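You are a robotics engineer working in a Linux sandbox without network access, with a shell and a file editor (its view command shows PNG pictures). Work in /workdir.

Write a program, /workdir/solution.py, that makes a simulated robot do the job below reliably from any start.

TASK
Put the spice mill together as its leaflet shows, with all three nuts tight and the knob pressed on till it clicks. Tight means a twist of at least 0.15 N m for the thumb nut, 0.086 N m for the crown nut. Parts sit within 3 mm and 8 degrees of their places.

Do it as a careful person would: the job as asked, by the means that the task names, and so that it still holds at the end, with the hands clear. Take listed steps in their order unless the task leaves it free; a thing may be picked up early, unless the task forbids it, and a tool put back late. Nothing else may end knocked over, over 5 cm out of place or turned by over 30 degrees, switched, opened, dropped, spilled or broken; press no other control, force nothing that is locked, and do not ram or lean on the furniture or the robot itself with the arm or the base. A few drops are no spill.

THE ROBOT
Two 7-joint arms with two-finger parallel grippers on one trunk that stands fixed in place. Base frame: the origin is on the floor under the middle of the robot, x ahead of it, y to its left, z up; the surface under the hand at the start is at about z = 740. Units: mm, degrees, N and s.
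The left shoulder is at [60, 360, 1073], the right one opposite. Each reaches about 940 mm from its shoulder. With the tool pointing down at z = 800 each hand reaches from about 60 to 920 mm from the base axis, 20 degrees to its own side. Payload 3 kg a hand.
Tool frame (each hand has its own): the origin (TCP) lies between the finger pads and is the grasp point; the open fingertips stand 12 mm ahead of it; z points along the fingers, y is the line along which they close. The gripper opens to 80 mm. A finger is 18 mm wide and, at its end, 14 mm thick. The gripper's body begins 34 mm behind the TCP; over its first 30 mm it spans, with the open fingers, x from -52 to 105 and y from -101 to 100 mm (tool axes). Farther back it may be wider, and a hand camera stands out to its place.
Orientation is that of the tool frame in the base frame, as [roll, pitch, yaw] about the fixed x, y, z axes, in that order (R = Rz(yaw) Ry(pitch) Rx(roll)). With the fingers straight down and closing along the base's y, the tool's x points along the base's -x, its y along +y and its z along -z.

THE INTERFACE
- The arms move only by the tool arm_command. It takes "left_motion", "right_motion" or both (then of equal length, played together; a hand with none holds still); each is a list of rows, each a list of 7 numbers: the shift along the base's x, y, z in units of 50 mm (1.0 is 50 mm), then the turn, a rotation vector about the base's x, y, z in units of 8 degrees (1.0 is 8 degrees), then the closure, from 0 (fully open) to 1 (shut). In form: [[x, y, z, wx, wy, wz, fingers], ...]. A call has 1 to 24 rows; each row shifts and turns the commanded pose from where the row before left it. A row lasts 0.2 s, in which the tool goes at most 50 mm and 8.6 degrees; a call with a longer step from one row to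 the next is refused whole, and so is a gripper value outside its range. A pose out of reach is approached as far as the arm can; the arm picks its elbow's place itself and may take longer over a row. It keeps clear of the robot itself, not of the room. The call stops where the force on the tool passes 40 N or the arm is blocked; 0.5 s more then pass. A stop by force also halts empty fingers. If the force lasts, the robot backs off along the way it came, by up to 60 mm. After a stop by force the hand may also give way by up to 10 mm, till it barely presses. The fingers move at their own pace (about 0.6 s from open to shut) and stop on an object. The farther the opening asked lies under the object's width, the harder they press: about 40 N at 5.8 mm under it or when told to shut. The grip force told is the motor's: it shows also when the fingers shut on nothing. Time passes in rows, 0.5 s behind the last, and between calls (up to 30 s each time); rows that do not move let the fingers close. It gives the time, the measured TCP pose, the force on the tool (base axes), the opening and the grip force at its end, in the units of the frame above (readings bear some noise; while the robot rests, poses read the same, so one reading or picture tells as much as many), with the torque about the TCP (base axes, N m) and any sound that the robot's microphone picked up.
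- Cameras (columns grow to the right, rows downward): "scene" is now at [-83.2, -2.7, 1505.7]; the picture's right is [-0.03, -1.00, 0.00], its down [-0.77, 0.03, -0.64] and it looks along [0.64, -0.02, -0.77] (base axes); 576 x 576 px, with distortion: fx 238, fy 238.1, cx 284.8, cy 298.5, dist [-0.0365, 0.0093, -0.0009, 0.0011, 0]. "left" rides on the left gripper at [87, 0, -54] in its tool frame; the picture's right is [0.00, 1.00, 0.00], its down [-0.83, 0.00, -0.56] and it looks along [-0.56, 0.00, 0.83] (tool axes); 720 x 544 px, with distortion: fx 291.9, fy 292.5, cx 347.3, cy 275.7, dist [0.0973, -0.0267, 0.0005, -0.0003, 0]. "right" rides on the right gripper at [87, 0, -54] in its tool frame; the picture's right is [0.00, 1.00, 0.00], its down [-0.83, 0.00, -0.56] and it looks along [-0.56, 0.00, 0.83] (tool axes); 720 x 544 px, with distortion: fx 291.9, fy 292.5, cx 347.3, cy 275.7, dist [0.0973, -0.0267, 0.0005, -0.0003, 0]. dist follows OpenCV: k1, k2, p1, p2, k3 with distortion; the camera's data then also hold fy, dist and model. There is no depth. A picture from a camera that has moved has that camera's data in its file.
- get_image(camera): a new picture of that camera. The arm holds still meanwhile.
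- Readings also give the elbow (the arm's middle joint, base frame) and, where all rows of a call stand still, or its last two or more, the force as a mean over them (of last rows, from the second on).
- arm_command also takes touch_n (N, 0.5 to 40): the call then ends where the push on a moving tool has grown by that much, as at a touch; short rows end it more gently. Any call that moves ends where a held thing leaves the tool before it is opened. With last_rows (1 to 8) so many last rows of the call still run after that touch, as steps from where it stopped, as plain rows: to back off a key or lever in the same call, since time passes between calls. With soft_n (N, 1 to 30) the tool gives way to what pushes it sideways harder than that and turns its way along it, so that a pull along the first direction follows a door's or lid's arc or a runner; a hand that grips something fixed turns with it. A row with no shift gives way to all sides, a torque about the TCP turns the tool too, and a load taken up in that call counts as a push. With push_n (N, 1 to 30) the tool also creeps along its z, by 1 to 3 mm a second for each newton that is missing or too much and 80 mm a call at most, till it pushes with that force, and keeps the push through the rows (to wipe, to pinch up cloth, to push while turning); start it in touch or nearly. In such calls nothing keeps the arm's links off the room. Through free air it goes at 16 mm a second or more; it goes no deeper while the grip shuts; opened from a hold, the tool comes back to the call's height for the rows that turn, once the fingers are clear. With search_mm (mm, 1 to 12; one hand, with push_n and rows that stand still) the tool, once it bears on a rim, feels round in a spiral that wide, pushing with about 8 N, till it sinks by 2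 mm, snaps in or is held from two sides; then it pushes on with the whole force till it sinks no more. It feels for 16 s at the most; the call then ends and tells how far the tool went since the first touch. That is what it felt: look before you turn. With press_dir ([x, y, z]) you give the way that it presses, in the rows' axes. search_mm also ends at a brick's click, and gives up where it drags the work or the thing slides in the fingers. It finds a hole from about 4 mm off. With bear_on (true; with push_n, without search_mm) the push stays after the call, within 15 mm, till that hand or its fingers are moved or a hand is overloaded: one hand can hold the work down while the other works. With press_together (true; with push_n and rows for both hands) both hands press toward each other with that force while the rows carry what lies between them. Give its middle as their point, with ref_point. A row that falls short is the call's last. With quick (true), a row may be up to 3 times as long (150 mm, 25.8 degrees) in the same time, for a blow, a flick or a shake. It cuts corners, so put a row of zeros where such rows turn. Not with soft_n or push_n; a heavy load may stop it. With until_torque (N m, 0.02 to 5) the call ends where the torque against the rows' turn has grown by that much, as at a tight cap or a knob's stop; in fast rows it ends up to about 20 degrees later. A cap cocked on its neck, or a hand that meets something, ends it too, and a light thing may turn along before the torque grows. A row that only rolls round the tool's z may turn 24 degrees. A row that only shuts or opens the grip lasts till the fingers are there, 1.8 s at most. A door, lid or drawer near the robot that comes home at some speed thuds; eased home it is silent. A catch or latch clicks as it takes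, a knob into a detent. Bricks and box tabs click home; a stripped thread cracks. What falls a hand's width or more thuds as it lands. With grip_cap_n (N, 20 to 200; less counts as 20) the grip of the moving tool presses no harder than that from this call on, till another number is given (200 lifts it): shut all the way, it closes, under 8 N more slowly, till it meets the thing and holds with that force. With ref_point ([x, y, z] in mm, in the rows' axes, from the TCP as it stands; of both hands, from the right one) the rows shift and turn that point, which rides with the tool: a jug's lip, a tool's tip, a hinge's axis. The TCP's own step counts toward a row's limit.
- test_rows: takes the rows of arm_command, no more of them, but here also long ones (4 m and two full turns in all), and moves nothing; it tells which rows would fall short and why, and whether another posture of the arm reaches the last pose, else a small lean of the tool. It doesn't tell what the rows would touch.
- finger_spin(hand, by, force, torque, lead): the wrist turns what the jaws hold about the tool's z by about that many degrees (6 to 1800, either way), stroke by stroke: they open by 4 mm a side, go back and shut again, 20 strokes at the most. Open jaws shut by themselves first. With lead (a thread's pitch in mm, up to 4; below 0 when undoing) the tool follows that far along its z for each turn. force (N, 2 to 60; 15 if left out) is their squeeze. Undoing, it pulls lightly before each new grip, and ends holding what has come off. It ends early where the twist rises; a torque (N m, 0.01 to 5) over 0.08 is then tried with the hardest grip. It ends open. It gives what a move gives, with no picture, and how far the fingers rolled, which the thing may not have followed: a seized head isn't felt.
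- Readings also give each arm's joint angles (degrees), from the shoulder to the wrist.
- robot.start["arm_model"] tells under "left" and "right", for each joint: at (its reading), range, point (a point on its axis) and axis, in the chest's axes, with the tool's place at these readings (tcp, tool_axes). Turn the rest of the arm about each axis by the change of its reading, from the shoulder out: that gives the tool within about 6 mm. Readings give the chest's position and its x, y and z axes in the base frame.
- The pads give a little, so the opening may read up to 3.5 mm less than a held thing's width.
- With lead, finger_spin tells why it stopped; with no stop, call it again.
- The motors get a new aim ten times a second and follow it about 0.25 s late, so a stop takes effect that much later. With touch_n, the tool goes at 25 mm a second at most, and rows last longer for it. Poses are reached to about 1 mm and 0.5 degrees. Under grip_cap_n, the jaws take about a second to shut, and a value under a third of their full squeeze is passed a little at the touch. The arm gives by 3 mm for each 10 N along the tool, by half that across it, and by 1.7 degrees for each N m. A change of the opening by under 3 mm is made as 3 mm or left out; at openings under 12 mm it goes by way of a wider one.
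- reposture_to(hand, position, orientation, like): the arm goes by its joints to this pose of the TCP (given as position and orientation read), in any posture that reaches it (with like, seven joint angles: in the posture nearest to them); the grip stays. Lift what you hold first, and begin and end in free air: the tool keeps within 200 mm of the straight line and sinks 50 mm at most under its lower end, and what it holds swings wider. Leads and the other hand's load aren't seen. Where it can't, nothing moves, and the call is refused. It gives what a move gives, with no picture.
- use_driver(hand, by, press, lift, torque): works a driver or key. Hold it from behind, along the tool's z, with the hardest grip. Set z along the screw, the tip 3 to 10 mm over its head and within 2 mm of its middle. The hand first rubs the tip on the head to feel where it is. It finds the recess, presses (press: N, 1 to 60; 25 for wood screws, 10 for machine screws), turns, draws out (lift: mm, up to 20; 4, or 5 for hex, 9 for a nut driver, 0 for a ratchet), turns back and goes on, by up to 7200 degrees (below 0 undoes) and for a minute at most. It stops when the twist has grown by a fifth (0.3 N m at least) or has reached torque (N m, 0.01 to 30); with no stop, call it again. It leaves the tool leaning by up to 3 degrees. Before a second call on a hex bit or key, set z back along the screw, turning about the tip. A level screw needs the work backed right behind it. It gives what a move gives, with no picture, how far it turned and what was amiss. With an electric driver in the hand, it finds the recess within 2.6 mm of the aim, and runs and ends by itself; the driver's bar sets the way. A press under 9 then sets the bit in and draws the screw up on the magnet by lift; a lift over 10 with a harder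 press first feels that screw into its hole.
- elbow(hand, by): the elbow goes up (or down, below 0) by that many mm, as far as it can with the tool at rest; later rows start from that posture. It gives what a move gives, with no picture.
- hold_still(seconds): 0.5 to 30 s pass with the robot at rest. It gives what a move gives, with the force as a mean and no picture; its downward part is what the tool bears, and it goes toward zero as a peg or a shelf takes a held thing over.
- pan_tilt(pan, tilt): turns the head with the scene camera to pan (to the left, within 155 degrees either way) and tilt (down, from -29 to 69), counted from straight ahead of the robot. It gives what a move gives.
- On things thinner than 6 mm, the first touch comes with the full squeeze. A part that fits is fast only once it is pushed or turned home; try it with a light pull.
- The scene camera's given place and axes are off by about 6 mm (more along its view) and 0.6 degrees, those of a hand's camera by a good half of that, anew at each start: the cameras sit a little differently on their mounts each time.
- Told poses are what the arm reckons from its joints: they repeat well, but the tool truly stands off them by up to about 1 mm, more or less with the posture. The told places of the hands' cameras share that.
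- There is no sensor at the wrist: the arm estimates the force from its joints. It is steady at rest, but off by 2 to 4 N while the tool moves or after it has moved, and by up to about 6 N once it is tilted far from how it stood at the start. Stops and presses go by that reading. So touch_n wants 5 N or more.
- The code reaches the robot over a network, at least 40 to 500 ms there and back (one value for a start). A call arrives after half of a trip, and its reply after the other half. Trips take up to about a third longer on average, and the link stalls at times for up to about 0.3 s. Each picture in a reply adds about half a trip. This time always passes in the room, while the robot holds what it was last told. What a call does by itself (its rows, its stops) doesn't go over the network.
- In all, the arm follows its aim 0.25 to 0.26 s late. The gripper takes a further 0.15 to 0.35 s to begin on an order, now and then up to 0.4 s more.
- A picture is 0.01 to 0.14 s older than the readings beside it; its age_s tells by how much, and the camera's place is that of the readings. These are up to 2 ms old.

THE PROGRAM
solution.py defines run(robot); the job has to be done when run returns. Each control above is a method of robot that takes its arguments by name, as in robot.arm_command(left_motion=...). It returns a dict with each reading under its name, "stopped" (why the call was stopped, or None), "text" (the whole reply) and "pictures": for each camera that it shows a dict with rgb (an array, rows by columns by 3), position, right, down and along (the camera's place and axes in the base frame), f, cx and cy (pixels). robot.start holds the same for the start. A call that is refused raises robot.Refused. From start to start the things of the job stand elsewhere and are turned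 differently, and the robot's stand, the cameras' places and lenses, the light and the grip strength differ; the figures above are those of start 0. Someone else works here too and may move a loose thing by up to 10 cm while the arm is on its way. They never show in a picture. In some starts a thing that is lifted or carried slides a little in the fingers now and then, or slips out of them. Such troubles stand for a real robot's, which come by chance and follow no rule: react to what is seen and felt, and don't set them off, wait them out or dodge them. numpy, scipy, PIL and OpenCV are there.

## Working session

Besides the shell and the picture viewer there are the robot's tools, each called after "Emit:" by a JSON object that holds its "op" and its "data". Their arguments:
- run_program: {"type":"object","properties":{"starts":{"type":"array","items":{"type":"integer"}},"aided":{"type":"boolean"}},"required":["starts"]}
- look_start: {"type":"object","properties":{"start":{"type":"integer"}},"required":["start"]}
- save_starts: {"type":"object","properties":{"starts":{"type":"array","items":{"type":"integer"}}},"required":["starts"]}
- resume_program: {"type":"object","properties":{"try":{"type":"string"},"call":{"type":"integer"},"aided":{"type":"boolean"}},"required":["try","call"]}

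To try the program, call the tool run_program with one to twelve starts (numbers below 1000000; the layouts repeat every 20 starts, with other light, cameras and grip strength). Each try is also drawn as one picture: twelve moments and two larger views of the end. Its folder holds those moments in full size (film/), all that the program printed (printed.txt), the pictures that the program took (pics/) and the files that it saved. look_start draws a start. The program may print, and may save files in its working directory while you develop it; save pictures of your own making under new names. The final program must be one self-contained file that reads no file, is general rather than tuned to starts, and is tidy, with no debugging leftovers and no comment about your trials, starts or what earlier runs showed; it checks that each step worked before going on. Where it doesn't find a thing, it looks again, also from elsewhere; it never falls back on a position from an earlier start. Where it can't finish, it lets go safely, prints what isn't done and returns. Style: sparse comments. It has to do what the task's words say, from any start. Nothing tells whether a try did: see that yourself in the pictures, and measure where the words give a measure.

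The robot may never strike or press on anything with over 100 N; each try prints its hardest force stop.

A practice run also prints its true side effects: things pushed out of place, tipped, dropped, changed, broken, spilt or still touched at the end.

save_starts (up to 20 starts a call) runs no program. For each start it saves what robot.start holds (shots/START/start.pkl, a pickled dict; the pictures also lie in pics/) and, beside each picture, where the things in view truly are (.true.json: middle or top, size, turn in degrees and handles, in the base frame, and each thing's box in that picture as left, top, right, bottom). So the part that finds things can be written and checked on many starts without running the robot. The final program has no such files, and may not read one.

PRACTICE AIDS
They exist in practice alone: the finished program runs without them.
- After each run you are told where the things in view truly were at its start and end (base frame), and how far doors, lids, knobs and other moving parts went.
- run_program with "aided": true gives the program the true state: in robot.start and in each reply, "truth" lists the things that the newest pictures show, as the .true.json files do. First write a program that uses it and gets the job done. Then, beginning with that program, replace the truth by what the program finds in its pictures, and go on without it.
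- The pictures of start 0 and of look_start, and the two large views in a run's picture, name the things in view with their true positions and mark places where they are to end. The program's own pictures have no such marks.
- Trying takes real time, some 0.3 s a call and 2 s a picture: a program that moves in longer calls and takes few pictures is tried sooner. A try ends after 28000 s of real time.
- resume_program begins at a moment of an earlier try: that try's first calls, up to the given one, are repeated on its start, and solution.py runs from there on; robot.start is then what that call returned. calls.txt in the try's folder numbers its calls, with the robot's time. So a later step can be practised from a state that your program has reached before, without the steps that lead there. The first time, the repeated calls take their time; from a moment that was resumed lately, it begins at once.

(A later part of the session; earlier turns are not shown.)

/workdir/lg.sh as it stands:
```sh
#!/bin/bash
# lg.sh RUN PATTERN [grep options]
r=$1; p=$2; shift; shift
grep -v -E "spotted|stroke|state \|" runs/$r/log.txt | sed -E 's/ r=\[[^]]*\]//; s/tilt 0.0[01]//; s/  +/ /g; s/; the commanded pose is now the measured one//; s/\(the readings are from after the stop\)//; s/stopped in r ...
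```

Emit:
{"op": "run_program", "data": {"starts": [11,12,13,14,15,16,17,18,19,3], "aided": true}}

```text
start 11: the program ran to its end; ended at 657 s after 318 calls; force stops 0; side effects: none; picture: runs/036_start11/film.png
truly, at the start (base frame, mm): spice mill box middle [702.0, 35.0, 788.0], turned -177.0 degrees; mill drawer middle [501.0, -37.0, 760.0], turned -178.0 degrees; mill spindle middle [729.0, 197.0, 798.0], turned -56.0 degrees; cone burr middle [502.0, 263.0, 750.0], turned -153.0 degrees; ring burr middle [370.0, 91.0, 748.0], turned -3.0 degrees; brass spacer middle [460.0, -170.0, 750.0], turned 5.0 degrees; mill hopper middle [685.0, 315.0, 761.0], turned -136.0 degrees; nylon washer middle [564.0, -41.0, 742.0], turned 93.0 degrees; copper collar middle [460.0, 162.0, 744.0], turned 77.0 degrees; mill crank middle [681.0, -243.0, 750.0], turned 70.0 degrees; thumb nut middle [536.0, 115.0, 747.0], turned -158.0 degrees; thumb nut middle [457.0, -253.0, 747.0], turned 66.0 degrees; crown nut middle [658.0, -143.0, 749.0], turned 159.0 degrees; crank knob middle [762.0, -97.0, 753.0], turned -20.0 degrees; spindle block middle [729.0, 197.0, 751.0], turned -56.0 degrees; orange dot key middle [620.0, -415.0, 749.0], turned -90.0 degrees
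truly, at the end (base frame, mm): spice mill box middle [654.0, 56.0, 788.0], turned -87.0 degrees; mill drawer middle [380.0, 261.0, 760.0], turned -149.0 degrees; mill spindle middle [729.0, 197.0, 798.0], turned -56.0 degrees; cone burr middle [502.0, 263.0, 750.0], turned -153.0 degrees; ring burr middle [370.0, 91.0, 748.0], turned -3.0 degrees; brass spacer middle [460.0, -170.0, 750.0], turned 5.0 degrees; mill hopper middle [685.0, 315.0, 761.0], turned -136.0 degrees; nylon washer middle [381.0, -80.0, 742.0], turned 153.0 degrees; copper collar middle [460.0, 162.0, 744.0], turned 77.0 degrees; mill crank middle [681.0, -243.0, 750.0], turned 70.0 degrees; thumb nut middle [536.0, 115.0, 747.0], turned -158.0 degrees; thumb nut middle [457.0, -253.0, 747.0], turned 66.0 degrees; crown nut middle [658.0, -143.0, 749.0], turned 159.0 degrees; crank knob middle [762.0, -97.0, 753.0], turned -20.0 degrees; orange dot key middle [620.0, -415.0, 749.0], turned -90.0 degrees; yellow dot key middle [620.0, -504.0, 749.0], turned -90.0 degrees
Trouble with the drawer: the right hand was stopped on its way (out of reach).
Trouble with the drawer: the right hand was stopped on its way (out of reach).
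Trouble with the drawer: the right hand was stopped on its way (out of reach).
Trouble with the drawer: the right hand was stopped on its way (out of reach).
Trouble with the drawer: the right hand was stopped on its way (out of reach).
Trouble with the drawer: the right hand was stopped on its way (out of reach).
Not done: the drawer, shutting the drawer, the spindle, the cone burr, the ring burr, the spacer, the hopper, the first thumb nut, tightening the first thumb nut, the second thumb nut, tightening the second thumb nut, the washer, the collar, the crank, the crown nut, tightening the crown nut, the knob, pointing the crank.

start 12: the program ran to its end; ended at 629 s after 276 calls; force stops 0; side effects: none; picture: runs/036_start12/film.png
truly, at the start (base frame, mm): spice mill box middle [638.0, -107.0, 788.0], turned 89.0 degrees; mill drawer middle [473.0, 43.0, 760.0], turned 90.0 degrees; mill spindle middle [624.0, 114.0, 798.0], turned -87.0 degrees; cone burr middle [451.0, -200.0, 750.0], turned -64.0 degrees; ring burr middle [461.0, 160.0, 748.0], turned -129.0 degrees; brass spacer middle [592.0, 8.0, 750.0], turned 58.0 degrees; mill hopper middle [685.0, 205.0, 761.0], turned -135.0 degrees; nylon washer middle [536.0, 167.0, 742.0], turned -137.0 degrees; copper collar middle [559.0, -416.0, 744.0], turned -32.0 degrees; mill crank middle [683.0, -315.0, 750.0], turned -105.0 degrees; thumb nut middle [384.0, -39.0, 747.0], turned 108.0 degrees; thumb nut middle [586.0, -262.0, 747.0], turned -26.0 degrees; crown nut middle [623.0, -340.0, 749.0], turned -49.0 degrees; crank knob middle [780.0, -390.0, 753.0], turned -126.0 degrees; spindle block middle [624.0, 114.0, 751.0], turned -87.0 degrees; orange dot key middle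 [620.0, -515.0, 749.0], turned -90.0 degrees
truly, at the end (base frame, mm): spice mill box middle [597.0, -116.0, 788.0], turned -83.0 degrees; mill drawer middle [380.0, 281.0, 760.0], turned 150.0 degrees; mill spindle middle [624.0, 114.0, 798.0], turned -87.0 degrees; cone burr middle [451.0, -200.0, 750.0], turned -64.0 degrees; ring burr middle [461.0, 160.0, 748.0], turned -129.0 degrees; brass spacer middle [592.0, 8.0, 750.0], turned 58.0 degrees; mill hopper middle [685.0, 205.0, 761.0], turned -135.0 degrees; nylon washer middle [536.0, 167.0, 742.0], turned -137.0 degrees; copper collar middle [559.0, -416.0, 744.0], turned -32.0 degrees; mill crank middle [683.0, -315.0, 750.0], turned -105.0 degrees; thumb nut middle [384.0, -39.0, 747.0], turned 108.0 degrees; thumb nut middle [586.0, -262.0, 747.0], turned -26.0 degrees; crown nut middle [623.0, -340.0, 749.0], turned -49.0 degrees; crank knob middle [780.0, -390.0, 753.0], turned -126.0 degrees; orange dot key middle [620.0, -515.0, 749.0], turned -90.0 degrees; sharp key middle [645.0, -562.0, 754.0], turned -90.0 degrees
Trouble with the drawer: there is no place to look from.
Trouble with the drawer: there is no place to look from.
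Trouble with the drawer: there is no place to look from.
Trouble with the drawer: there is no place to look from.
Trouble with the drawer: there is no place to look from.
Trouble with the drawer: there is no place to look from.
Not done: the drawer, shutting the drawer, the spindle, the cone burr, the ring burr, the spacer, the hopper, the first thumb nut, tightening the first thumb nut, the second thumb nut, tightening the second thumb nut, the washer, the collar, the crank, the crown nut, tightening the crown nut, the knob, pointing the crank.

start 13: the program ran to its end; ended at 1642 s after 895 calls; force stops 1, the hardest at 40 N; side effects: none; picture: runs/036_start13/film.png
truly, at the start (base frame, mm): spice mill box middle [748.0, 107.0, 788.0], turned -96.0 degrees; mill drawer middle [555.0, -40.0, 760.0], turned -68.0 degrees; mill spindle middle [749.0, 253.0, 798.0], turned -107.0 degrees; cone burr middle [583.0, 194.0, 750.0], turned 56.0 degrees; ring burr middle [449.0, 298.0, 748.0], turned 136.0 degrees; brass spacer middle [826.0, -96.0, 750.0], turned -109.0 degrees; mill hopper middle [741.0, 416.0, 761.0], turned -141.0 degrees; nylon washer middle [551.0, 259.0, 742.0], turned -38.0 degrees; copper collar middle [774.0, -75.0, 744.0], turned -27.0 degrees; mill crank middle [511.0, 75.0, 750.0], turned -49.0 degrees; thumb nut middle [830.0, -217.0, 747.0], turned 98.0 degrees; thumb nut middle [656.0, 238.0, 747.0], turned 2.0 degrees; crown nut middle [652.0, -273.0, 749.0], turned 179.0 degrees; crank knob middle [509.0, -289.0, 753.0], turned 99.0 degrees; spindle block middle [749.0, 253.0, 751.0], turned -107.0 degrees; orange dot key middle [670.0, -365.0, 749.0], turned -90.0 degrees
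truly, at the end (base frame, mm): spice mill box middle [676.0, -12.0, 788.0], turned -89.0 degrees; mill drawer middle [641.0, -13.0, 770.0], turned -89.0 degrees; ring burr middle [676.0, -12.0, 818.0], turned 91.0 degrees; brass spacer middle [675.0, -13.0, 837.0], turned -126.0 degrees; mill hopper middle [676.0, -12.0, 839.0], turned -89.0 degrees; nylon washer middle [676.0, -13.0, 862.0], turned -25.0 degrees; copper collar middle [676.0, -13.0, 869.0], turned -1.0 degrees; mill crank middle [676.0, -50.0, 883.0], turned -89.0 degrees; thumb nut middle [619.0, -72.0, 829.0], turned 84.0 degrees; thumb nut middle [732.0, 47.0, 829.0], turned -87.0 degrees; crown nut middle [675.0, -14.0, 891.0], turned 118.0 degrees; crank knob middle [676.0, -84.0, 897.0], turned 106.0 degrees; yellow dot key middle [670.0, -454.0, 749.0], turned -90.0 degrees; orange dot key middle [670.0, -365.0, 749.0], turned -90.0 degrees; sharp key middle [695.0, -412.0, 754.0], turned -90.0 degrees; pink dot key middle [669.0, -518.0, 749.0], turned -90.0 degrees
Trouble with the ring burr: the ring could not be lifted.
The spice mill is put together.

start 14: the program ran to its end; ended at 1760 s after 949 calls; force stops 1, the hardest at 40 N; side effects: none; picture: runs/036_start14/film.png
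truly, at the start (base frame, mm): spice mill box middle [688.0, -60.0, 788.0], turned 77.0 degrees; mill drawer middle [587.0, -430.0, 760.0], turned -84.0 degrees; mill spindle middle [672.0, 95.0, 798.0], turned -108.0 degrees; cone burr middle [382.0, 219.0, 750.0], turned -43.0 degrees; ring burr middle [474.0, -7.0, 748.0], turned -109.0 degrees; brass spacer middle [490.0, 163.0, 750.0], turned -136.0 degrees; mill hopper middle [660.0, 255.0, 761.0], turned 68.0 degrees; nylon washer middle [715.0, -259.0, 742.0], turned 2.0 degrees; copper collar middle [640.0, -232.0, 744.0], turned -164.0 degrees; mill crank middle [409.0, -182.0, 750.0], turned -18.0 degrees; thumb nut middle [554.0, 7.0, 747.0], turned 92.0 degrees; thumb nut middle [809.0, -306.0, 747.0], turned 22.0 degrees; crown nut middle [737.0, -346.0, 749.0], turned -172.0 degrees; crank knob middle [564.0, -234.0, 753.0], turned -18.0 degrees; spindle block middle [672.0, 95.0, 751.0], turned -108.0 degrees; orange dot key middle [620.0, -515.0, 749.0], turned -90.0 degrees
truly, at the end (base frame, mm): spice mill box middle [618.0, -104.0, 788.0], turned -87.0 degrees; mill drawer middle [583.0, -105.0, 770.0], turned -87.0 degrees; ring burr middle [618.0, -104.0, 818.0], turned -87.0 degrees; brass spacer middle [618.0, -105.0, 837.0], turned -116.0 degrees; mill hopper middle [618.0, -104.0, 839.0], turned 93.0 degrees; copper collar middle [618.0, -105.0, 869.0], turned -168.0 degrees; mill crank middle [619.0, -142.0, 883.0], turned -88.0 degrees; thumb nut middle [673.0, -43.0, 829.0], turned 84.0 degrees; thumb nut middle [563.0, -165.0, 829.0], turned 157.0 degrees; crown nut middle [618.0, -106.0, 891.0], turned 94.0 degrees; crank knob middle [621.0, -176.0, 897.0], turned -132.0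 degrees; orange dot key middle [620.0, -515.0, 749.0], turned -90.0 degrees; sharp key middle [645.0, -562.0, 754.0], turned -90.0 degrees; yellow dot key middle [620.0, -604.0, 749.0], turned -90.0 degrees; pink dot key middle [619.0, -668.0, 749.0], turned -90.0 degrees; sharp key middle [645.0, -708.0, 754.0], turned -90.0 degrees
Trouble with the crank: the crank does not show on the spindle.
The spice mill is put together.

start 15: the program ran to its end; ended at 1791 s after 1028 calls; force stops 0; side effects: none; picture: runs/036_start15/film.png
truly, at the start (base frame, mm): spice mill box middle [760.0, 40.0, 788.0], turned -90.0 degrees; mill drawer middle [654.0, -141.0, 760.0], turned -111.0 degrees; mill spindle middle [621.0, 85.0, 798.0], turned -80.0 degrees; cone burr middle [622.0, -17.0, 750.0], turned -84.0 degrees; ring burr middle [816.0, 193.0, 748.0], turned 22.0 degrees; brass spacer middle [858.0, -89.0, 750.0], turned 91.0 degrees; mill hopper middle [762.0, 346.0, 761.0], turned -91.0 degrees; nylon washer middle [767.0, -197.0, 742.0], turned 34.0 degrees; copper collar middle [473.0, -40.0, 744.0], turned -142.0 degrees; mill crank middle [658.0, -330.0, 750.0], turned 61.0 degrees; thumb nut middle [871.0, -197.0, 747.0], turned 153.0 degrees; thumb nut middle [780.0, -95.0, 747.0], turned -130.0 degrees; crown nut middle [709.0, -241.0, 749.0], turned 84.0 degrees; crank knob middle [889.0, -286.0, 753.0], turned 118.0 degrees; spindle block middle [621.0, 85.0, 751.0], turned -80.0 degrees
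truly, at the end (base frame, mm): spice mill box middle [630.0, -79.0, 788.0], turned -82.0 degrees; mill drawer middle [595.0, -83.0, 770.0], turned -82.0 degrees; ring burr middle [630.0, -79.0, 818.0], turned -83.0 degrees; brass spacer middle [630.0, -79.0, 837.0], turned 81.0 degrees; mill hopper middle [630.0, -78.0, 839.0], turned 97.0 degrees; copper collar middle [630.0, -79.0, 869.0], turned -136.0 degrees; mill crank middle [635.0, -115.0, 883.0], turned -82.0 degrees; thumb nut middle [580.0, -144.0, 829.0], turned 152.0 degrees; thumb nut middle [680.0, -14.0, 829.0], turned 147.0 degrees; crown nut middle [630.0, -79.0, 891.0], turned 11.0 degrees; crank knob middle [639.0, -148.0, 898.0], turned 129.0 degrees; orange dot key middle [720.0, -415.0, 749.0], turned -90.0 degrees; yellow dot key middle [720.0, -504.0, 749.0], turned -90.0 degrees; sharp key middle [745.0, -462.0, 754.0], turned -90.0 degrees; pink dot key middle [719.0, -568.0, 749.0], turned -90.0 degrees
Trouble with the spacer: the spacer does not go down.
The spice mill is put together.

start 16: the program ran to its end; ended at 1657 s after 920 calls; force stops 1, the hardest at 40 N; side effects: none; picture: runs/036_start16/film.png
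truly, at the start (base frame, mm): spice mill box middle [655.0, -39.0, 788.0], turned -11.0 degrees; mill drawer middle [463.0, -86.0, 760.0], turned 90.0 degrees; mill spindle middle [597.0, 120.0, 798.0], turned -85.0 degrees; cone burr middle [515.0, 54.0, 750.0], turned 51.0 degrees; ring burr middle [495.0, 147.0, 748.0], turned 15.0 degrees; brass spacer middle [786.0, 42.0, 750.0], turned -167.0 degrees; mill hopper middle [677.0, 210.0, 761.0], turned -131.0 degrees; nylon washer middle [526.0, -202.0, 742.0], turned 166.0 degrees; copper collar middle [532.0, -335.0, 744.0], turned -52.0 degrees; mill crank middle [588.0, -309.0, 750.0], turned -95.0 degrees; thumb nut middle [446.0, -220.0, 747.0], turned -58.0 degrees; thumb nut middle [738.0, -232.0, 747.0], turned 26.0 degrees; crown nut middle [835.0, -358.0, 749.0], turned 42.0 degrees; crank knob middle [659.0, -256.0, 753.0], turned -1.0 degrees; spindle block middle [597.0, 120.0, 751.0], turned -85.0 degrees; orange dot key middle [620.0, -515.0, 749.0], turned -90.0 degrees
truly, at the end (base frame, mm): spice mill box middle [629.0, -74.0, 788.0], turned -80.0 degrees; mill drawer middle [595.0, -79.0, 770.0], turned -79.0 degrees; ring burr middle [629.0, -74.0, 818.0], turned -79.0 degrees; brass spacer middle [630.0, -75.0, 837.0], turned 158.0 degrees; mill hopper middle [630.0, -74.0, 839.0], turned 101.0 degrees; nylon washer middle [630.0, -74.0, 862.0], turned 102.0 degrees; copper collar middle [630.0, -75.0, 869.0], turned -59.0 degrees; mill crank middle [636.0, -111.0, 883.0], turned -79.0 degrees; thumb nut middle [676.0, -6.0, 829.0], turned -124.0 degrees; thumb nut middle [583.0, -141.0, 829.0], turned 69.0 degrees; crown nut middle [630.0, -76.0, 891.0], turned -48.0 degrees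; crank knob middle [643.0, -144.0, 897.0], turned -124.0 degrees; orange dot key middle [620.0, -515.0, 749.0], turned -90.0 degrees; sharp key middle [645.0, -562.0, 754.0], turned -90.0 degrees; yellow dot key middle [620.0, -604.0, 749.0], turned -90.0 degrees; pink dot key middle [619.0, -668.0, 749.0], turned -90.0 degrees
The spice mill is put together.

start 17: the program ran to its end; ended at 1702 s after 988 calls; force stops 1, the hardest at 40 N; side effects: none; picture: runs/036_start17/film.png
truly, at the start (base frame, mm): spice mill box middle [719.0, -76.0, 788.0], turned -73.0 degrees; mill drawer middle [614.0, -268.0, 760.0], turned 109.0 degrees; mill spindle middle [613.0, 84.0, 798.0], turned -69.0 degrees; cone burr middle [519.0, 192.0, 750.0], turned -137.0 degrees; ring burr middle [504.0, 11.0, 748.0], turned 5.0 degrees; brass spacer middle [560.0, -156.0, 750.0], turned 40.0 degrees; mill hopper middle [739.0, 213.0, 761.0], turned -133.0 degrees; nylon washer middle [497.0, -49.0, 742.0], turned 145.0 degrees; copper collar middle [463.0, -210.0, 744.0], turned 138.0 degrees; mill crank middle [874.0, -402.0, 750.0], turned 14.0 degrees; thumb nut middle [781.0, -245.0, 747.0], turned -105.0 degrees; thumb nut middle [576.0, -107.0, 747.0], turned -80.0 degrees; crown nut middle [589.0, -366.0, 749.0], turned -30.0 degrees; crank knob middle [520.0, -357.0, 753.0], turned -163.0 degrees; spindle block middle [613.0, 84.0, 751.0], turned -69.0 degrees; orange dot key middle [670.0, -515.0, 749.0], turned -90.0 degrees
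truly, at the end (base frame, mm): spice mill box middle [659.0, -47.0, 788.0], turned -81.0 degrees; mill drawer middle [625.0, -53.0, 770.0], turned -81.0 degrees; cone burr middle [659.0, -48.0, 817.0], turned -171.0 degrees; ring burr middle [659.0, -47.0, 818.0], turned -81.0 degrees; brass spacer middle [659.0, -48.0, 837.0], turned -19.0 degrees; mill hopper middle [660.0, -47.0, 839.0], turned -81.0 degrees; nylon washer middle [660.0, -48.0, 862.0], turned 138.0 degrees; copper collar middle [660.0, -48.0, 869.0], turned 117.0 degrees; mill crank middle [665.0, -84.0, 883.0], turned -82.0 degrees; thumb nut middle [611.0, -113.0, 829.0], turned -118.0 degrees; thumb nut middle [707.0, 19.0, 829.0], turned -91.0 degrees; crown nut middle [660.0, -49.0, 891.0], turned -175.0 degrees; crank knob middle [670.0, -118.0, 897.0], turned -95.0 degrees; orange dot key middle [670.0, -515.0, 749.0], turned -90.0 degrees; sharp key middle [695.0, -562.0, 754.0], turned -90.0 degrees; yellow dot key middle [670.0, -604.0, 749.0], turned -90.0 degrees
Trouble with the second thumb nut: the thumb nut is not where it was.
Trouble with the knob: the knob met something on its way down.
The spice mill is put together.

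start 18: the program ran to its end; ended at 2269 s after 1112 calls; force stops 1, the hardest at 40 N; side effects: none; picture: runs/036_start18/film.png
truly, at the start (base frame, mm): spice mill box middle [662.0, 108.0, 788.0], turned -97.0 degrees; mill drawer middle [483.0, 39.0, 760.0], turned -84.0 degrees; mill spindle middle [713.0, 256.0, 798.0], turned -103.0 degrees; cone burr middle [494.0, 111.0, 750.0], turned -168.0 degrees; ring burr middle [405.0, 221.0, 748.0], turned 76.0 degrees; brass spacer middle [591.0, -112.0, 750.0], turned -135.0 degrees; mill hopper middle [685.0, 355.0, 761.0], turned -135.0 degrees; nylon washer middle [475.0, 188.0, 742.0], turned -7.0 degrees; copper collar middle [631.0, -31.0, 744.0], turned -3.0 degrees; mill crank middle [640.0, -176.0, 750.0], turned -23.0 degrees; thumb nut middle [772.0, -187.0, 747.0], turned 171.0 degrees; thumb nut middle [436.0, -182.0, 747.0], turned -25.0 degrees; crown nut middle [755.0, -138.0, 749.0], turned 143.0 degrees; crank knob middle [797.0, -297.0, 753.0], turned 167.0 degrees; spindle block middle [713.0, 256.0, 751.0], turned -103.0 degrees; orange dot key middle [620.0, -365.0, 749.0], turned -90.0 degrees
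truly, at the end (base frame, mm): spice mill box middle [672.0, 26.0, 788.0], turned -90.0 degrees; mill drawer middle [637.0, 26.0, 770.0], turned -90.0 degrees; brass spacer middle [672.0, 27.0, 837.0], turned -162.0 degrees; mill hopper middle [673.0, 27.0, 839.0], turned -90.0 degrees; nylon washer middle [672.0, 26.0, 862.0], turned 2.0 degrees; copper collar middle [672.0, 26.0, 869.0], turned -38.0 degrees; mill crank middle [672.0, -10.0, 883.0], turned -91.0 degrees; thumb nut middle [614.0, -32.0, 829.0], turned 115.0 degrees; thumb nut middle [729.0, 85.0, 829.0], turned -89.0 degrees; crown nut middle [673.0, 26.0, 891.0], turned 8.0 degrees; crank knob middle [672.0, -44.0, 898.0], turned -126.0 degrees; yellow dot key middle [620.0, -454.0, 749.0], turned -90.0 degrees; sharp key middle [645.0, -412.0, 754.0], turned -90.0 degrees; orange dot key middle [620.0, -365.0, 749.0], turned -90.0 degrees; pink dot key middle [619.0, -518.0, 749.0], turned -90.0 degrees; sharp key middle [645.0, -558.0, 754.0], turned -90.0 degrees
Trouble with the drawer: the right hand was stopped on its way (stopped in row 7 (right hand): the held thing left the tool; the commanded pose is now the measured one).
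Trouble with the cone burr: the cone does not go down.
Trouble with the hopper: the hopper does not go down.
The spice mill is put together.

start 19: the program ran to its end; ended at 1376 s after 864 calls; force stops 0; side effects: none; picture: runs/036_start19/film.png
truly, at the start (base frame, mm): spice mill box middle [693.0, 33.0, 788.0], turned -96.0 degrees; mill drawer middle [470.0, -23.0, 760.0], turned -38.0 degrees; mill spindle middle [697.0, 217.0, 798.0], turned -84.0 degrees; cone burr middle [777.0, 245.0, 750.0], turned 156.0 degrees; ring burr middle [472.0, 317.0, 748.0], turned -34.0 degrees; brass spacer middle [706.0, -91.0, 750.0], turned 173.0 degrees; mill hopper middle [689.0, 378.0, 761.0], turned -108.0 degrees; nylon washer middle [494.0, 140.0, 742.0], turned 20.0 degrees; copper collar middle [567.0, 196.0, 744.0], turned -123.0 degrees; mill crank middle [692.0, -149.0, 750.0], turned 12.0 degrees; thumb nut middle [765.0, -232.0, 747.0], turned 125.0 degrees; thumb nut middle [769.0, -90.0, 747.0], turned -11.0 degrees; crown nut middle [658.0, -223.0, 749.0], turned -32.0 degrees; crank knob middle [671.0, -279.0, 753.0], turned 32.0 degrees; spindle block middle [697.0, 217.0, 751.0], turned -84.0 degrees; orange dot key middle [670.0, -415.0, 749.0], turned -90.0 degrees
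truly, at the end (base frame, mm): spice mill box middle [652.0, 53.0, 788.0], turned -80.0 degrees; mill drawer middle [618.0, 47.0, 770.0], turned -80.0 degrees; cone burr middle [652.0, 53.0, 817.0], turned 138.0 degrees; ring burr middle [652.0, 54.0, 818.0], turned -80.0 degrees; brass spacer middle [652.0, 52.0, 837.0], turned 103.0 degrees; mill hopper middle [652.0, 53.0, 839.0], turned -81.0 degrees; copper collar middle [652.0, 52.0, 869.0], turned -101.0 degrees; mill crank middle [658.0, 16.0, 883.0], turned -81.0 degrees; thumb nut middle [605.0, -14.0, 829.0], turned 97.0 degrees; thumb nut middle [700.0, 120.0, 829.0], turned -171.0 degrees; crown nut middle [653.0, 52.0, 891.0], turned -81.0 degrees; crank knob middle [664.0, -17.0, 898.0], turned -171.0 degrees; orange dot key middle [670.0, -415.0, 749.0], turned -90.0 degrees; yellow dot key middle [670.0, -504.0, 749.0], turned -90.0 degrees; sharp key middle [695.0, -462.0, 754.0], turned -90.0 degrees; pink dot key middle [669.0, -568.0, 749.0], turned -90.0 degrees
The spice mill is put together.

start 3: the program ran to its end; ended at 1881 s after 1075 calls; force stops 0; side effects: none; picture: runs/036_start3/film.png
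truly, at the start (base frame, mm): spice mill box middle [694.0, 59.0, 788.0], turned 13.0 degrees; mill drawer middle [578.0, -114.0, 760.0], turned -85.0 degrees; mill spindle middle [566.0, 232.0, 798.0], turned -119.0 degrees; cone burr middle [432.0, 324.0, 750.0], turned 4.0 degrees; ring burr middle [510.0, -25.0, 748.0], turned 25.0 degrees; brass spacer middle [763.0, -89.0, 750.0], turned 10.0 degrees; mill hopper middle [681.0, 306.0, 761.0], turned -134.0 degrees; nylon washer middle [371.0, 174.0, 742.0], turned -121.0 degrees; copper collar middle [339.0, -168.0, 744.0], turned -61.0 degrees; mill crank middle [584.0, -208.0, 750.0], turned -15.0 degrees; thumb nut middle [732.0, -224.0, 747.0], turned 164.0 degrees; thumb nut middle [596.0, -347.0, 747.0], turned -59.0 degrees; crown nut middle [378.0, -57.0, 749.0], turned -178.0 degrees; crank knob middle [739.0, -139.0, 753.0], turned 96.0 degrees; spindle block middle [566.0, 232.0, 751.0], turned -119.0 degrees; orange dot key middle [620.0, -415.0, 749.0], turned -90.0 degrees
truly, at the end (base frame, mm): spice mill box middle [656.0, 51.0, 788.0], turned -92.0 degrees; mill drawer middle [621.0, 53.0, 770.0], turned -92.0 degrees; cone burr middle [656.0, 51.0, 817.0], turned -8.0 degrees; ring burr middle [656.0, 52.0, 818.0], turned 88.0 degrees; brass spacer middle [656.0, 51.0, 837.0], turned 53.0 degrees; mill hopper middle [655.0, 51.0, 839.0], turned -92.0 degrees; copper collar middle [656.0, 50.0, 869.0], turned -84.0 degrees; mill crank middle [654.0, 14.0, 883.0], turned -91.0 degrees; thumb nut middle [715.0, 107.0, 829.0], turned 36.0 degrees; thumb nut middle [596.0, -5.0, 829.0], turned -45.0 degrees; crown nut middle [655.0, 50.0, 891.0], turned 137.0 degrees; crank knob middle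 [654.0, -20.0, 898.0], turned 164.0 degrees; orange dot key middle [620.0, -415.0, 749.0], turned -90.0 degrees; yellow dot key middle [620.0, -504.0, 749.0], turned -90.0 degrees; sharp key middle [645.0, -462.0, 754.0], turned -90.0 degrees; spindle block middle [567.0, 232.0, 751.0], turned -119.0 degrees
Trouble with the first thumb nut: the right hand was stopped on its way (stopped in row 1 (right hand): the held thing left the tool; the commanded pose is now the measured one).
Trouble with the second thumb nut: the right hand was stopped on its way (stopped in row 4 (right hand): the held thing left the tool; the commanded pose is now the measured one).
Trouble with the second thumb nut: the right hand was stopped on its way (stopped in row 8 (right hand): the held thing left the tool; the commanded pose is now the measured one).
Trouble with the second thumb nut: the thumb nut has slid in the fingers.
The spice mill is put together.
```

```bash
cd /workdir; for s in 11 12 13 14 15 16 17 18 19 3; do echo "--- $s"; W=230 ./lg.sh 036_start$s "TROUBLE|EVENT|SLID|REPOST|carry|moved box" | awk '!seen[substr($0,1,60)]++' | head -16; done
```

```text
--- 11
 c35 carry washer to [380. -80.] pitch 0 tilt 0 right p=[ 430.2 -440.9 280.5] F=[ 1.1 2.8 -1.2] w=80.1 
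 c72 moved box 13 right p=[653.2 55.3 91. ] F=[ -0.9 1.3 -14.5] w=18.8 
 c81 carry drawer to [361.54 290.32] pitch 0 tilt 0 left p=[430.4 439.9 280.1] F=[-1.6 0.1 -0.2] w=80.1 
 c110 REPOSTURE [38.4, 29.3, 30.1, 89.5, -15.7, 65.3, 22.5] right p=[372.6 247.1 279.7] F=[-1.2 2.5 -1. ] w=77.6 ['right hand out of reach, approached as far as the arm can: row 18 (row 18: the arm would meet the other arm; short 
!!! TROUBLE travel:809 < looks:1278 < pick:1308 < fetch:1484 < insert_drawer:1806 < work:2019 the right hand was stopped on its way (out of reach)
 c150 REPOSTURE [47.9, 35.8, 17.5, 88.2, -11.9, 58.0, 22.6] right p=[389.2 259.9 200.2] F=[ 0.1 0.9 -1.8] w=77.6 ['right hand out of reach, approached as far as the arm can: row 11 (row 11: the arm would meet the other arm; short 
 c190 REPOSTURE [51.1, 35.0, 12.6, 88.6, -8.7, 57.6, 22.8] right p=[396.7 254.2 199.8] F=[ 0.1 2.1 -0.2] w=77.6 ['right hand out of reach, approached as far as the arm can: row 11 (row 11: the arm would meet the other arm; short b
 c231 REPOSTURE [58.8, 34.3, 3.3, 88.8, -2.4, 57.3, 18.6] right p=[394.2 254.8 199.5] F=[ 1. -2. -0.5] w=77.6 ['right hand out of reach, approached as far as the arm can: row 11 (row 11: the arm would meet the other arm; short by 
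 c272 REPOSTURE [46.8, 35.4, 18.1, 89.1, -12.3, 57.1, 24.2] right p=[394. 255.6 199.8] F=[ 1.5 1.3 -1.6] w=77.6 ['right hand out of reach, approached as far as the arm can: row 11 (row 11: the arm would meet the other arm; short b
 c313 REPOSTURE [56.5, 34.5, 6.3, 88.7, -4.2, 57.1, 19.4] right p=[394.2 256.8 200.4] F=[-0.5 1.7 -2.2] w=77.6 ['right hand out of reach, approached as far as the arm can: row 11 (row 11: the arm would meet the other arm; short by
--- 12
 c48 moved box 24 right p=[ 597.7 -116.7 91.4] F=[ -0.3 -0.1 -12.3] w=18.8 
 c57 carry drawer to [397.73 310.75] pitch 0 tilt 0 left p=[429.6 439.1 280.2] F=[ 0.8 1.1 -0.9] w=80.0 
!!! TROUBLE vantage:1270 < looks:1278 < pick:1308 < fetch:1484 < insert_drawer:1806 < work:2019 there is no place to look from
--- 13
 c35 carry drawer to [374.99 144.86] pitch 0 tilt 0 right p=[ 430.1 -438.7 280.3] F=[ 0.4 -0.2 1.3] w=79.9 
 c55 carry collar to [440. 60.] pitch 0 tilt 0 right p=[377.8 159.5 64. ] F=[-0.3 0.7 0. ] w=70.1 
 c75 carry spacer to [ 580. -200.] pitch 15 tilt 0 right p=[441.1 59.7 34.4] F=[-0.6 0.4 0.7] w=48.0 
 c108 moved box 13 left p=[677.1 -13.4 91.6] F=[ 0.7 0.2 -11.6] w=18.7 
 c110 EVENT stopped in row 1 (left hand): the force on the tool passed its limit at 40 N  ['stops so far: 1, the hardest at 40 N']
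 c248 EVENT stopped in row 3 (left hand): the held thing left the tool ['stops so far: 1, the hardest at 40 N']
!!! TROUBLE pick:1331 < fetch:1484 < bring:1675 < stack:1708 < <lambda>:1997 < work:2019 the ring could not be lifted
 c668 EVENT stopped in row 3 (left hand): it sank and bears again, or is held from two sides ['the left tool went since the first touch: [-2.0, 1.0, 0.0]', 'stops so far: 1, the hardest at 40 N']
 c706 EVENT stopped in row 3 (right hand): it sank and bears again, or is held from two sides ['the right tool went since the first touch: [2.1, 0.1, -4.9]', 'stops so far: 1, the hardest at 40 N']
 c833 carry knob to [480. -0.] pitch 24 tilt 0 right p=[ 430.3 -439.5 279.9] F=[0.1 0.2 0.9] w=39.6 
 c884 EVENT ['heard: snap', 'stops so far: 1, the hardest at 40 N']
--- 14
 c47 moved box 23 right p=[ 617.8 -101.5 90.5] F=[ -0.7 1.2 -11.5] w=18.9 
 c282 EVENT stopped in row 3 (right hand): it sank and bears again, or is held from two sides ['the right tool went since the first touch: [0.3, 1.1, -7.9]']
 c353 carry thumb nut to [439.82 -0.32] pitch 15 tilt 0 right p=[ 563.4 -166.2 194.3] F=[-1.9 0.5 1.2] w=33.9 
 c520 carry collar to [440. 20.] pitch 15 tilt 0 right p=[ 618.7 -104. 190.2] F=[-0.8 -0.3 0.9] w=31.7 
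 c585 EVENT stopped in row 1 (right hand): the force on the tool passed its limit at 40 N  ['stops so far: 1, the hardest at 40 N']
 c615 EVENT stopped in row 3 (right hand): it sank and bears again, or is held from two sides ['the right tool went since the first touch: [4.2, -1.5, -11.0]', 'stops so far: 1, the hardest at 40 N']
!!! TROUBLE find_crank:1724 < fit_crank:1897 < work:2019 the crank does not show on the spindle
 c665 carry crank to [375.47 -46.35] pitch 0 tilt 0 right p=[ 618.1 -103.4 195. ] F=[-1.4 1.2 0. ] w=79.7 
 c741 EVENT stopped in row 3 (right hand): it sank and bears again, or is held from two sides ['the right tool went since the first touch: [0.2, -2.2, -4.6]', 'stops so far: 1, the hardest at 40 N']
 c868 carry knob to [451.03 -12.94] pitch 15 tilt 90 right p=[ 431.7 -441.2 280.3] F=[-1.2 1.7 1. ] w=39.7 
 c894 carry knob to [440. -0.] pitch 24 tilt 0 left p=[428.9 439.8 280.1] F=[-0.5 0.4 1.5] w=33.0 
 c909 SLID 1.9 left p=[434.4 -4. 78.2] F=[-0.7 0.7 0.3] w=24.6 
 c938 EVENT ['heard: snap', 'stops so far: 1, the hardest at 40 N']
--- 15
 c35 carry drawer to [424.97 134.24] pitch 0 tilt 0 right p=[ 431.4 -440.7 279.7] F=[-1.3 0.1 1.1] w=79.9 
 c50 SLID 2.8 right p=[423.3 133.2 86.4] F=[-2.8 -0.6 -1.1] w=9.9 
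 c55 carry cone to [459.74 59.85] pitch 0 tilt 0 right p=[424.2 132. 64.5] F=[-0.3 0. -1.6] w=22.1 
 c78 carry thumb nut to [379.63 60. ] pitch 0 tilt 0 right p=[459.3 59.3 44.4] F=[-1.5 -0.9 -0.5] w=40.9 
 c111 moved box 17 left p=[630.1 -79. 91. ] F=[ -0.9 0.8 -13.6] w=18.8 
 c263 carry spacer to [460. 40.] pitch 24 tilt 0 right p=[ 429. -439. 280.] F=[-0.4 -1. -0.5] w=0.0 
!!! TROUBLE sink:1368 < stack:1709 < <lambda>:1998 < work:2019 the spacer does not go down
 c432 carry thumb nut to [459.82 39.68] pitch 15 tilt 0 right p=[ 430.5 -440.2 279.6] F=[-1.1 -0.7 -1.4] w=79.9 
 c767 EVENT stopped in row 3 (right hand): it sank and bears again, or is held from two sides ['the right tool went since the first touch: [0.5, 0.5, -7.4]']
 c922 carry knob to [431.06 14.46] pitch 24 tilt 90 right p=[ 430. -438.5 280.6] F=[ 1. -1.8 -1.3] w=39.6 
 c942 carry knob to [440. -0.] pitch 24 tilt 0 right p=[438.2 0.5 53.5] F=[-0.5 -1.6 -2.6] w=45.5 
 c995 EVENT stopped in row 3 (left hand): it sank and bears again, or is held from two sides ['the left tool went since the first touch: [-1.8, 2.4, -10.6]']
 c999 EVENT ['heard: snap']
--- 16
 c46 moved box 10 right p=[636. -61. 90.2] F=[ 0.5 1.8 -13.5] w=18.9 
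 c63 moved box 2 right p=[637.7 -72.8 90.8] F=[ 0. 2.4 -12.4] w=18.9 
 c77 EVENT stopped in row 1 (right hand): the force on the tool passed its limit at 40 N  ['stops so far: 1, the hardest at 40 N']
 c81 moved box 2 right p=[628.7 -74. 91. ] F=[ 0.4 1.6 -10.9] w=18.9 
 c232 carry spacer to [440. -0.] pitch 15 tilt 0 left p=[628.7 -75. 189.5] F=[-0.8 2.4 0.2] w=55.9 
 c644 EVENT stopped in row 3 (right hand): it sank and bears again, or is held from two sides ['the right tool went since the first touch: [0.6, -2.7, -7.7]', 'stops so far: 1, the hardest at 40 N']
 c806 carry knob to [453.68 -30.09] pitch 0 tilt 90 right p=[ 429.9 -440.4 280.3] F=[ 0.4 1.7 -1. ] w=39.6 
 c832 carry knob to [440. -20.] pitch 24 tilt 0 left p=[430.7 439.9 280.2] F=[-0.4 2.4 -0.7] w=32.2 
 c889 EVENT ['heard: snap', 'stops so far: 1, the hardest at 40 N']
--- 17
 c35 carry thumb nut to [479.82 99.68] pitch 0 tilt 0 right p=[ 429.3 -439.5 280. ] F=[-0.4 0.5 1.1] w=80.0 
 c53 EVENT stopped in row 1 (right hand): the force on the tool passed its limit at 40 N  ['stops so far: 1, the hardest at 40 N']
 c67 moved box 7 right p=[658.8 -46.5 91.5] F=[ -0.8 0.8 -11.9] w=18.9 
 c206 carry spacer to [460. 20.] pitch 15 tilt 0 right p=[658.1 -47.3 190.2] F=[0.4 0.3 1.2] w=55.9 
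!!! TROUBLE pick:1313 < fetch:1484 < bring:1675 < set_thumb_nut:1868 < work:2019 the thumb nut is not where it was
 c472 EVENT stopped in row 3 (left hand): it sank and bears again, or is held from two sides ['the left tool went since the first touch: [-1.4, -2.0, -8.1]', 'stops so far: 1, the hardest at 40 N']
 c619 carry crank to [414.33 -45.24] pitch 15 tilt 0 right p=[658.8 -46.6 194.9] F=[-0.2 2.2 -1.2] w=49.0 
 c701 EVENT stopped in row 3 (right hand): it sank and bears again, or is held from two sides ['the right tool went since the first touch: [-1.9, -2.1, -4.7]', 'stops so far: 1, the hardest at 40 N']
 c844 carry knob to [460. -0.] pitch 47 tilt 6 right p=[ 432. -439.9 279.8] F=[-1.6 2.5 -1.8] w=39.8 
!!! TROUBLE put_down:1382 < carry:1454 < fetch:1481 < bring:1675 < press_knob:1939 < work:2019 the knob met something on its way down
 c913 carry knob to [460. -0.] pitch 47 tilt 6 right p=[640.3 -56.4 200.2] F=[-2.5 3. -1.2] w=80.0 
 c963 EVENT ['heard: snap', 'stops so far: 1, the hardest at 40 N']
--- 18
 c35 carry collar to [ 380. -100.] pitch 0 tilt 0 right p=[ 430.1 -439.6 280. ] F=[-1.1 0.9 0.8] w=80.0 
 c48 EVENT stopped in row 7 (right hand): the held thing left the tool ['heard: thud']
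!!! TROUBLE travel:809 < put_down:1372 < carry:1454 < place_box:1513 < insert_drawer:1804 < work:2019 the right hand was stopped on its way (stopped in row 7 (right hand): the held thing left the tool)
 c89 carry collar to [ 380. -100.] pitch 0 tilt 0 right p=[645.6 95.8 200.1] F=[ 0.7 -0.1 -0.7] w=80.0 
 c119 EVENT stopped in row 1 (left hand): the force on the tool passed its limit at 40 N  ['stops so far: 1, the hardest at 40 N']
 c121 moved box 9 left p=[672.1 27.5 89.6] F=[ 1.5 0.9 -12. ] w=18.9 
!!! TROUBLE sink:1368 < stack:1709 < <lambda>:1996 < work:2019 the cone does not go down
 c246 SLID 1.8 left p=[493.1 109.9 56.1] F=[1.3 1.2 0.6] w=27.0 
!!! TROUBLE sink:1368 < stack:1709 < <lambda>:1999 < work:2019 the hopper does not go down
 c751 EVENT stopped in row 3 (left hand): it sank and bears again, or is held from two sides ['the left tool went since the first touch: [0.5, -0.4, -13.6]', 'stops so far: 1, the hardest at 40 N']
 c827 EVENT stopped in row 3 (left hand): it sank and bears again, or is held from two sides ['the left tool went since the first touch: [1.6, -1.2, -7.6]', 'stops so far: 1, the hardest at 40 N']
 c988 carry knob to [476.3 -16.59] pitch 0 tilt 90 right p=[ 430.5 -440.8 280. ] F=[1.5 2.3 2. ] w=39.8 
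 c1011 carry knob to [480. 0.] pitch 24 tilt 0 left p=[430.8 438.9 279.8] F=[0.7 0.8 1.2] w=33.0 
 c1058 EVENT ['heard: snap', 'stops so far: 1, the hardest at 40 N']
--- 19
 c44 moved box 5 left p=[652.4 53.2 90.8] F=[ -1.1 -1. -12.9] w=18.9 
 c389 carry thumb nut to [479.68 0.18] pitch 0 tilt 0 right p=[604.6 -13.7 194.7] F=[ 0.9 0.1 -1. ] w=34.0 
 c777 carry knob to [480. 0.] pitch 24 tilt 0 right p=[ 432.4 -441.8 280.5] F=[ 0.7 1.1 -1.7] w=40.0 
 c833 EVENT ['heard: snap']
--- 3
 c44 moved box 15 left p=[655.4 50.1 91.4] F=[ 0.2 0.4 -9.9] w=18.9 
 c284 EVENT stopped in row 1 (right hand): the held thing left the tool []
!!! TROUBLE travel:809 < looks:1278 < look_at_mill:1660 < bring:1681 < set_thumb_nut:1868 < work:2019 the right hand was stopped on its way (stopped in row 1 (right hand): the held thing left the tool)
 c448 carry thumb nut to [479.68 -0.18] pitch 0 tilt 0 right p=[594.4 -4.7 194.6] F=[2. 1.1 1.8] w=33.2 
 c464 EVENT stopped in row 4 (right hand): the held thing left the tool ['heard: thud']
!!! TROUBLE travel:809 < put_down:1372 < carry:1454 < fetch:1481 < bring:1675 < set_thumb_nut:1868 < work:2019 the right hand was stopped on its way (stopped in row 4 (right hand): the held thing left the tool)
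 c504 carry thumb nut to [479.68 -0.18] pitch 0 tilt 0 right p=[637.3 39.5 200.2] F=[1.5 2. 1.8] w=80.1 
 c520 EVENT stopped in row 8 (right hand): the held thing left the tool ['heard: thud']
 c559 carry thumb nut to [479.63 -0. ] pitch 0 tilt 0 right p=[641.4 39.8 199.8] F=[ 1.4 -1.9 2. ] w=80.1 
 c601 SLID 1.7 left p=[713.9 106.3 202.2] F=[ 0. -2.3 2.7] w=23.6 
!!! TROUBLE look_at_mill:1665 < bring:1681 < set_thumb_nut:1868 < work:2019 the thumb nut has slid in the fingers
 c837 EVENT stopped in row 3 (right hand): it sank and bears again, or is held from two sides ['the right tool went since the first touch: [-0.6, -1.5, -7.7]']
 c987 carry knob to [448.77 12.77] pitch 0 tilt 90 right p=[ 428.7 -441.5 279.7] F=[-0.1 -0.5 1.3] w=39.8 
 c1014 carry knob to [460. 0.] pitch 24 tilt 0 right p=[459.1 -1. 50.2] F=[ 1.9 -0.6 1.1] w=45.6 
 c1063 EVENT ['heard: snap']
```

View /workdir/runs/036_start19/film.png

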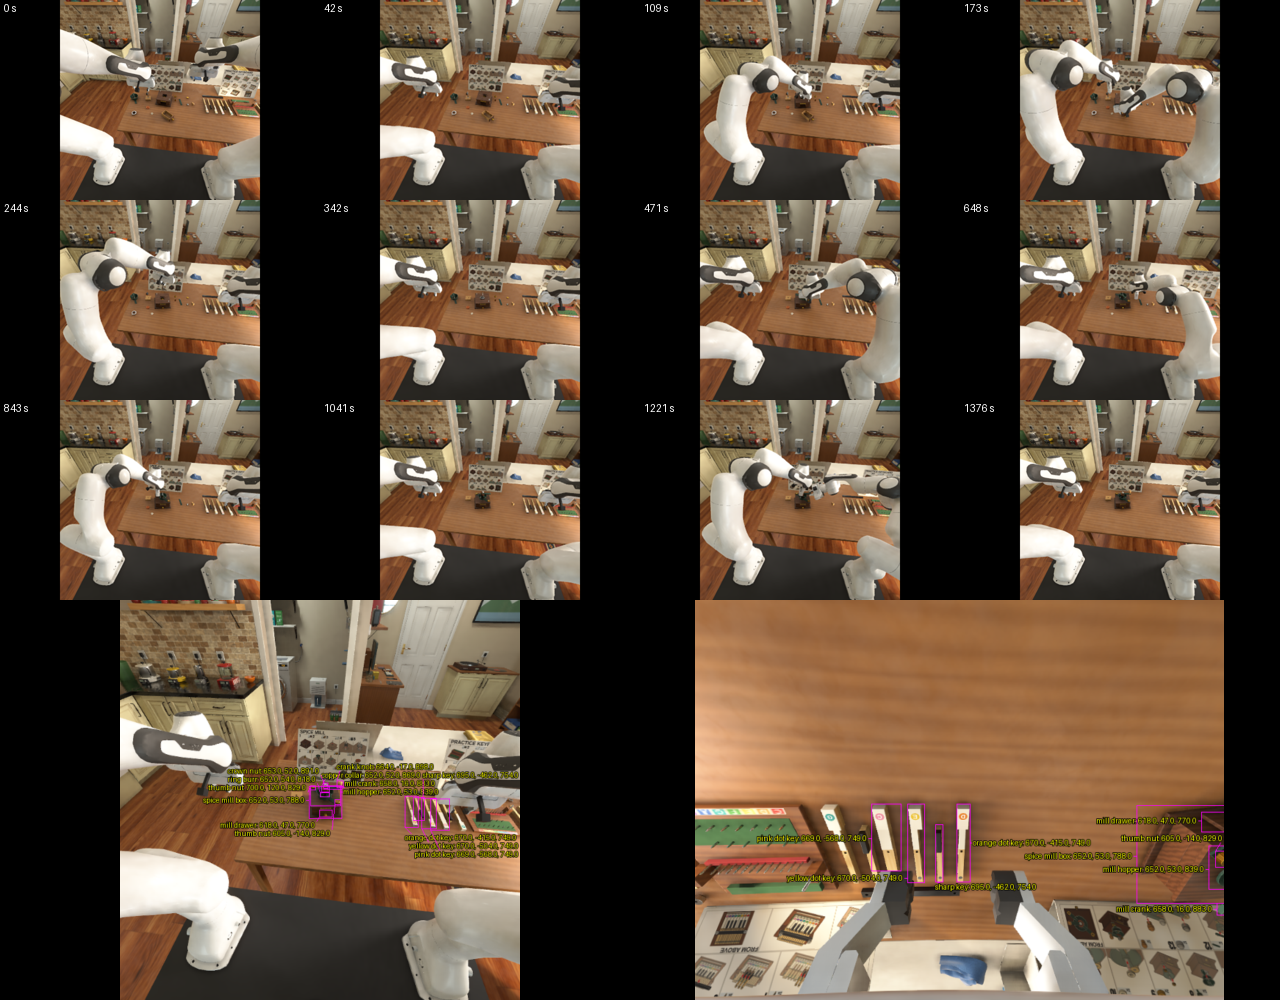

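```bash
cd /workdir && echo 15; A=283 B=310 W=200 ./lg.sh 036_start15 "" | head -30; echo 18; A=205 B=246 W=200 ./lg.sh 036_start18 "" | head -30;  A=400 B=480 W=200 ./lg.sh 036_start18 "" | grep -v "^#.*box" | head -40
```

```text
15
#50 c283 held spacer [460.55 39.22 46.35 yaw -0.14 tilt 2.55] d=[0.33 0.55 0.98] s=0.75 ERR [-0.1 -0.6 0.3] true yaw 100.0 tilt 0
#51 c293 found spacer [461.31 39.78 0.29 yaw -0.00 ] d=[ 1.31 -0.22 0.29] s=0.77 ERR [ 0.3 -0.2 0.3] true yaw 100.0 tilt 0
#52 c303 held spacer [461.80 38.94 0.19 yaw 0.02 tilt 2.31] d=[ 0.36 -0.87 -0.1 ] s=0.93 ERR [ 0.9 -0.4 0.2] true yaw 99.0 tilt 1
#53 c310 box box [630.23 -79.67 -0.23 yaw -82.35 ] d=[ 0.07 -0.39 -0.08] s=0.89 ERR [ 1.2 -0.7 -0.2] true yaw -82.0 tilt 0
#54 c310 held spacer [631.22 -79.69 183.32 yaw 37.40 tilt 2.36] d=[ 0.89 -0.9 -0.27] s=0.96 ERR [ 1.6 -0.9 0.3] true yaw 137.0 tilt 1
18
#30 c208 seated spindle [672.55 27.23 46.91 yaw 91.07 ] d=[ 0.04 0.3 -0.04] s=0.75 ERR [-0.5 1.2 -1.6] true yaw -89.0 tilt 0
=== done 2 the spindle call 208 t=457.1
#31 c212 found cone [494.30 111.16 -0.19 yaw -0.00 ] d=[ 0.85 -0.83 -0.39] s=0.85 ERR [ 0.6 0.2 -0.2] true yaw -168.0 tilt 0
#32 c222 held cone [494.02 112.44 0.45 yaw -0.00 tilt 0.38] d=[-0.49 1.16 0.64] s=0.79 ERR [0.4 1.4 0.4] true yaw -174.0 tilt 0
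#33 c227 box box [672.84 27.44 -0.73 yaw -88.98 ] d=[0.33 0.5 0.33] s=0.82 ERR [-0.2 1.4 -0.7] true yaw -89.0 tilt 0
#34 c227 held cone [673.29 27.18 183.67 yaw 31.10 tilt 0.17] d=[-0.8 0.34 0.47] s=0.78 ERR [0.6 1.3 0.7] true yaw -142.0 tilt 0
 c233 sink 34.3 left p=[673.1 27.3 155.4] F=[0.8 1.3 1.2] w=27.4 TOUCH 
 c234 sink 34.3 left p=[673.3 27.1 155.4] F=[1.5 1.4 1.7] w=27.4 TOUCH 
 c235 search 34.4 left p=[673. 24.8 155.5] F=[2.5 1.4 5.4] w=27.4 ['the left tool went since the first touch: [-0.8, -2.1, 0.1]']
 c236 sink 34.3 left p=[673.3 25.4 155.4] F=[ 1.4 -0.5 1. ] w=27.4 TOUCH 
 c237 search 34.5 left p=[672.1 22.8 155.6] F=[1.4 0.6 5. ] w=27.4 ['the left tool went since the first touch: [-0.9, -2.6, 0.2]']
 c238 sink 34.5 left p=[672.8 22.6 155.6] F=[2. 0.6 1.2] w=27.4 TOUCH 
 c239 search 34.5 left p=[672.3 20.4 155.6] F=[0.8 1.2 6.5] w=27.4 ['the left tool went since the first touch: [-0.3, -2.2, 0.2]']
 c240 sink 34.4 left p=[672.2 20.1 155.5] F=[0.8 2. 1.8] w=27.4 TOUCH 
 c241 search 34.5 left p=[674.4 19.2 155.6] F=[1.1 3.5 6.6] w=27.4 ['the left tool went since the first touch: [2.1, -0.9, 0.0]']
!!! TROUBLE sink:1368 < stack:1709 < <lambda>:1996 < work:2019 the cone does not go down
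#35 c246 held cone [492.44 111.35 40.24 yaw 0.90 tilt 0.59] d=[-0.34 1.17 -1.07] s=0.82 ERR [-0.2 1.5 0.2] true yaw -172.0 tilt 1
 c246 SLID 1.8 left p=[493.1 109.9 56.1] F=[1.3 1.2 0.6] w=27.0 
 c401 sink 32.7 left p=[672.8 25.9 155.5] F=[ 1. -0.2 -0.9] w=20.6 TOUCH 
 c402 sink 32.7 left p=[672.6 25.1 155.5] F=[ 2.2 0.6 -0.8] w=20.6 TOUCH 
 c403 search 32.5 left p=[674.7 25.7 155.3] F=[0. 0.6 3.8] w=20.6 ['the left tool went since the first touch: [1.8, 0.0, 0.1]']
 c404 sink 32.9 left p=[675.5 26. 155.7] F=[ 0.8 1.3 -0.1] w=20.6 TOUCH 
 c405 search 32.8 left p=[677.1 25.9 155.6] F=[-0.2 1.2 5. ] w=20.6 ['the left tool went since the first touch: [1.7, 0.0, 0.1]']
 c407 sink 33.1 left p=[677.7 25.8 155.9] F=[ 1.8 0. -0.4] w=20.6 TOUCH 
 c409 sink 33.1 left p=[677.9 25.9 155.9] F=[ 1.1 1. -1.9] w=20.6 TOUCH 
 c411 sink 32.8 left p=[678.1 26. 155.6] F=[ 2.4 -0.2 -1.6] w=20.6 TOUCH 
 c412 sink 32.8 left p=[678. 25.9 155.6] F=[ 0.4 0.4 -0.7] w=20.6 TOUCH 
 c414 sink 32.7 left p=[678. 26.3 155.5] F=[ 0.9 0.7 -1.4] w=20.6 TOUCH 
 c415 sink 32.7 left p=[678. 25.9 155.5] F=[ 0.7 0.5 -2.3] w=20.6 TOUCH 
 c417 sink 32.3 left p=[678. 26.2 155.1] F=[ 0.5 -0.1 -0.9] w=20.6 TOUCH 
 c418 sink 32.4 left p=[678.4 25.8 155.2] F=[ 1.1 1. -0.9] w=20.6 TOUCH 
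 c420 sink 32.3 left p=[677.7 26.4 155.1] F=[ 1.6 0.4 -1.5] w=20.6 TOUCH 
 c421 sink 32.3 left p=[678.1 26.1 155.1] F=[2.2 0.2 0. ] w=20.6 TOUCH 
!!! TROUBLE sink:1368 < stack:1709 < <lambda>:1999 < work:2019 the hopper does not go down
#76 c429 held hopper [683.78 355.88 45.54 yaw -0.04 tilt 0.28] d=[0.01 0.06 0.86] s=0.70 ERR [-0.2 0.8 -0.5] true yaw -135.0 tilt 0
#78 c475 found hopper [683.43 356.66 0.17 yaw -0.44 ] d=[ 0.07 0.61 -0.27] s=0.83 ERR [-0.6 0.7 0.2] true yaw -135.0 tilt 0
```

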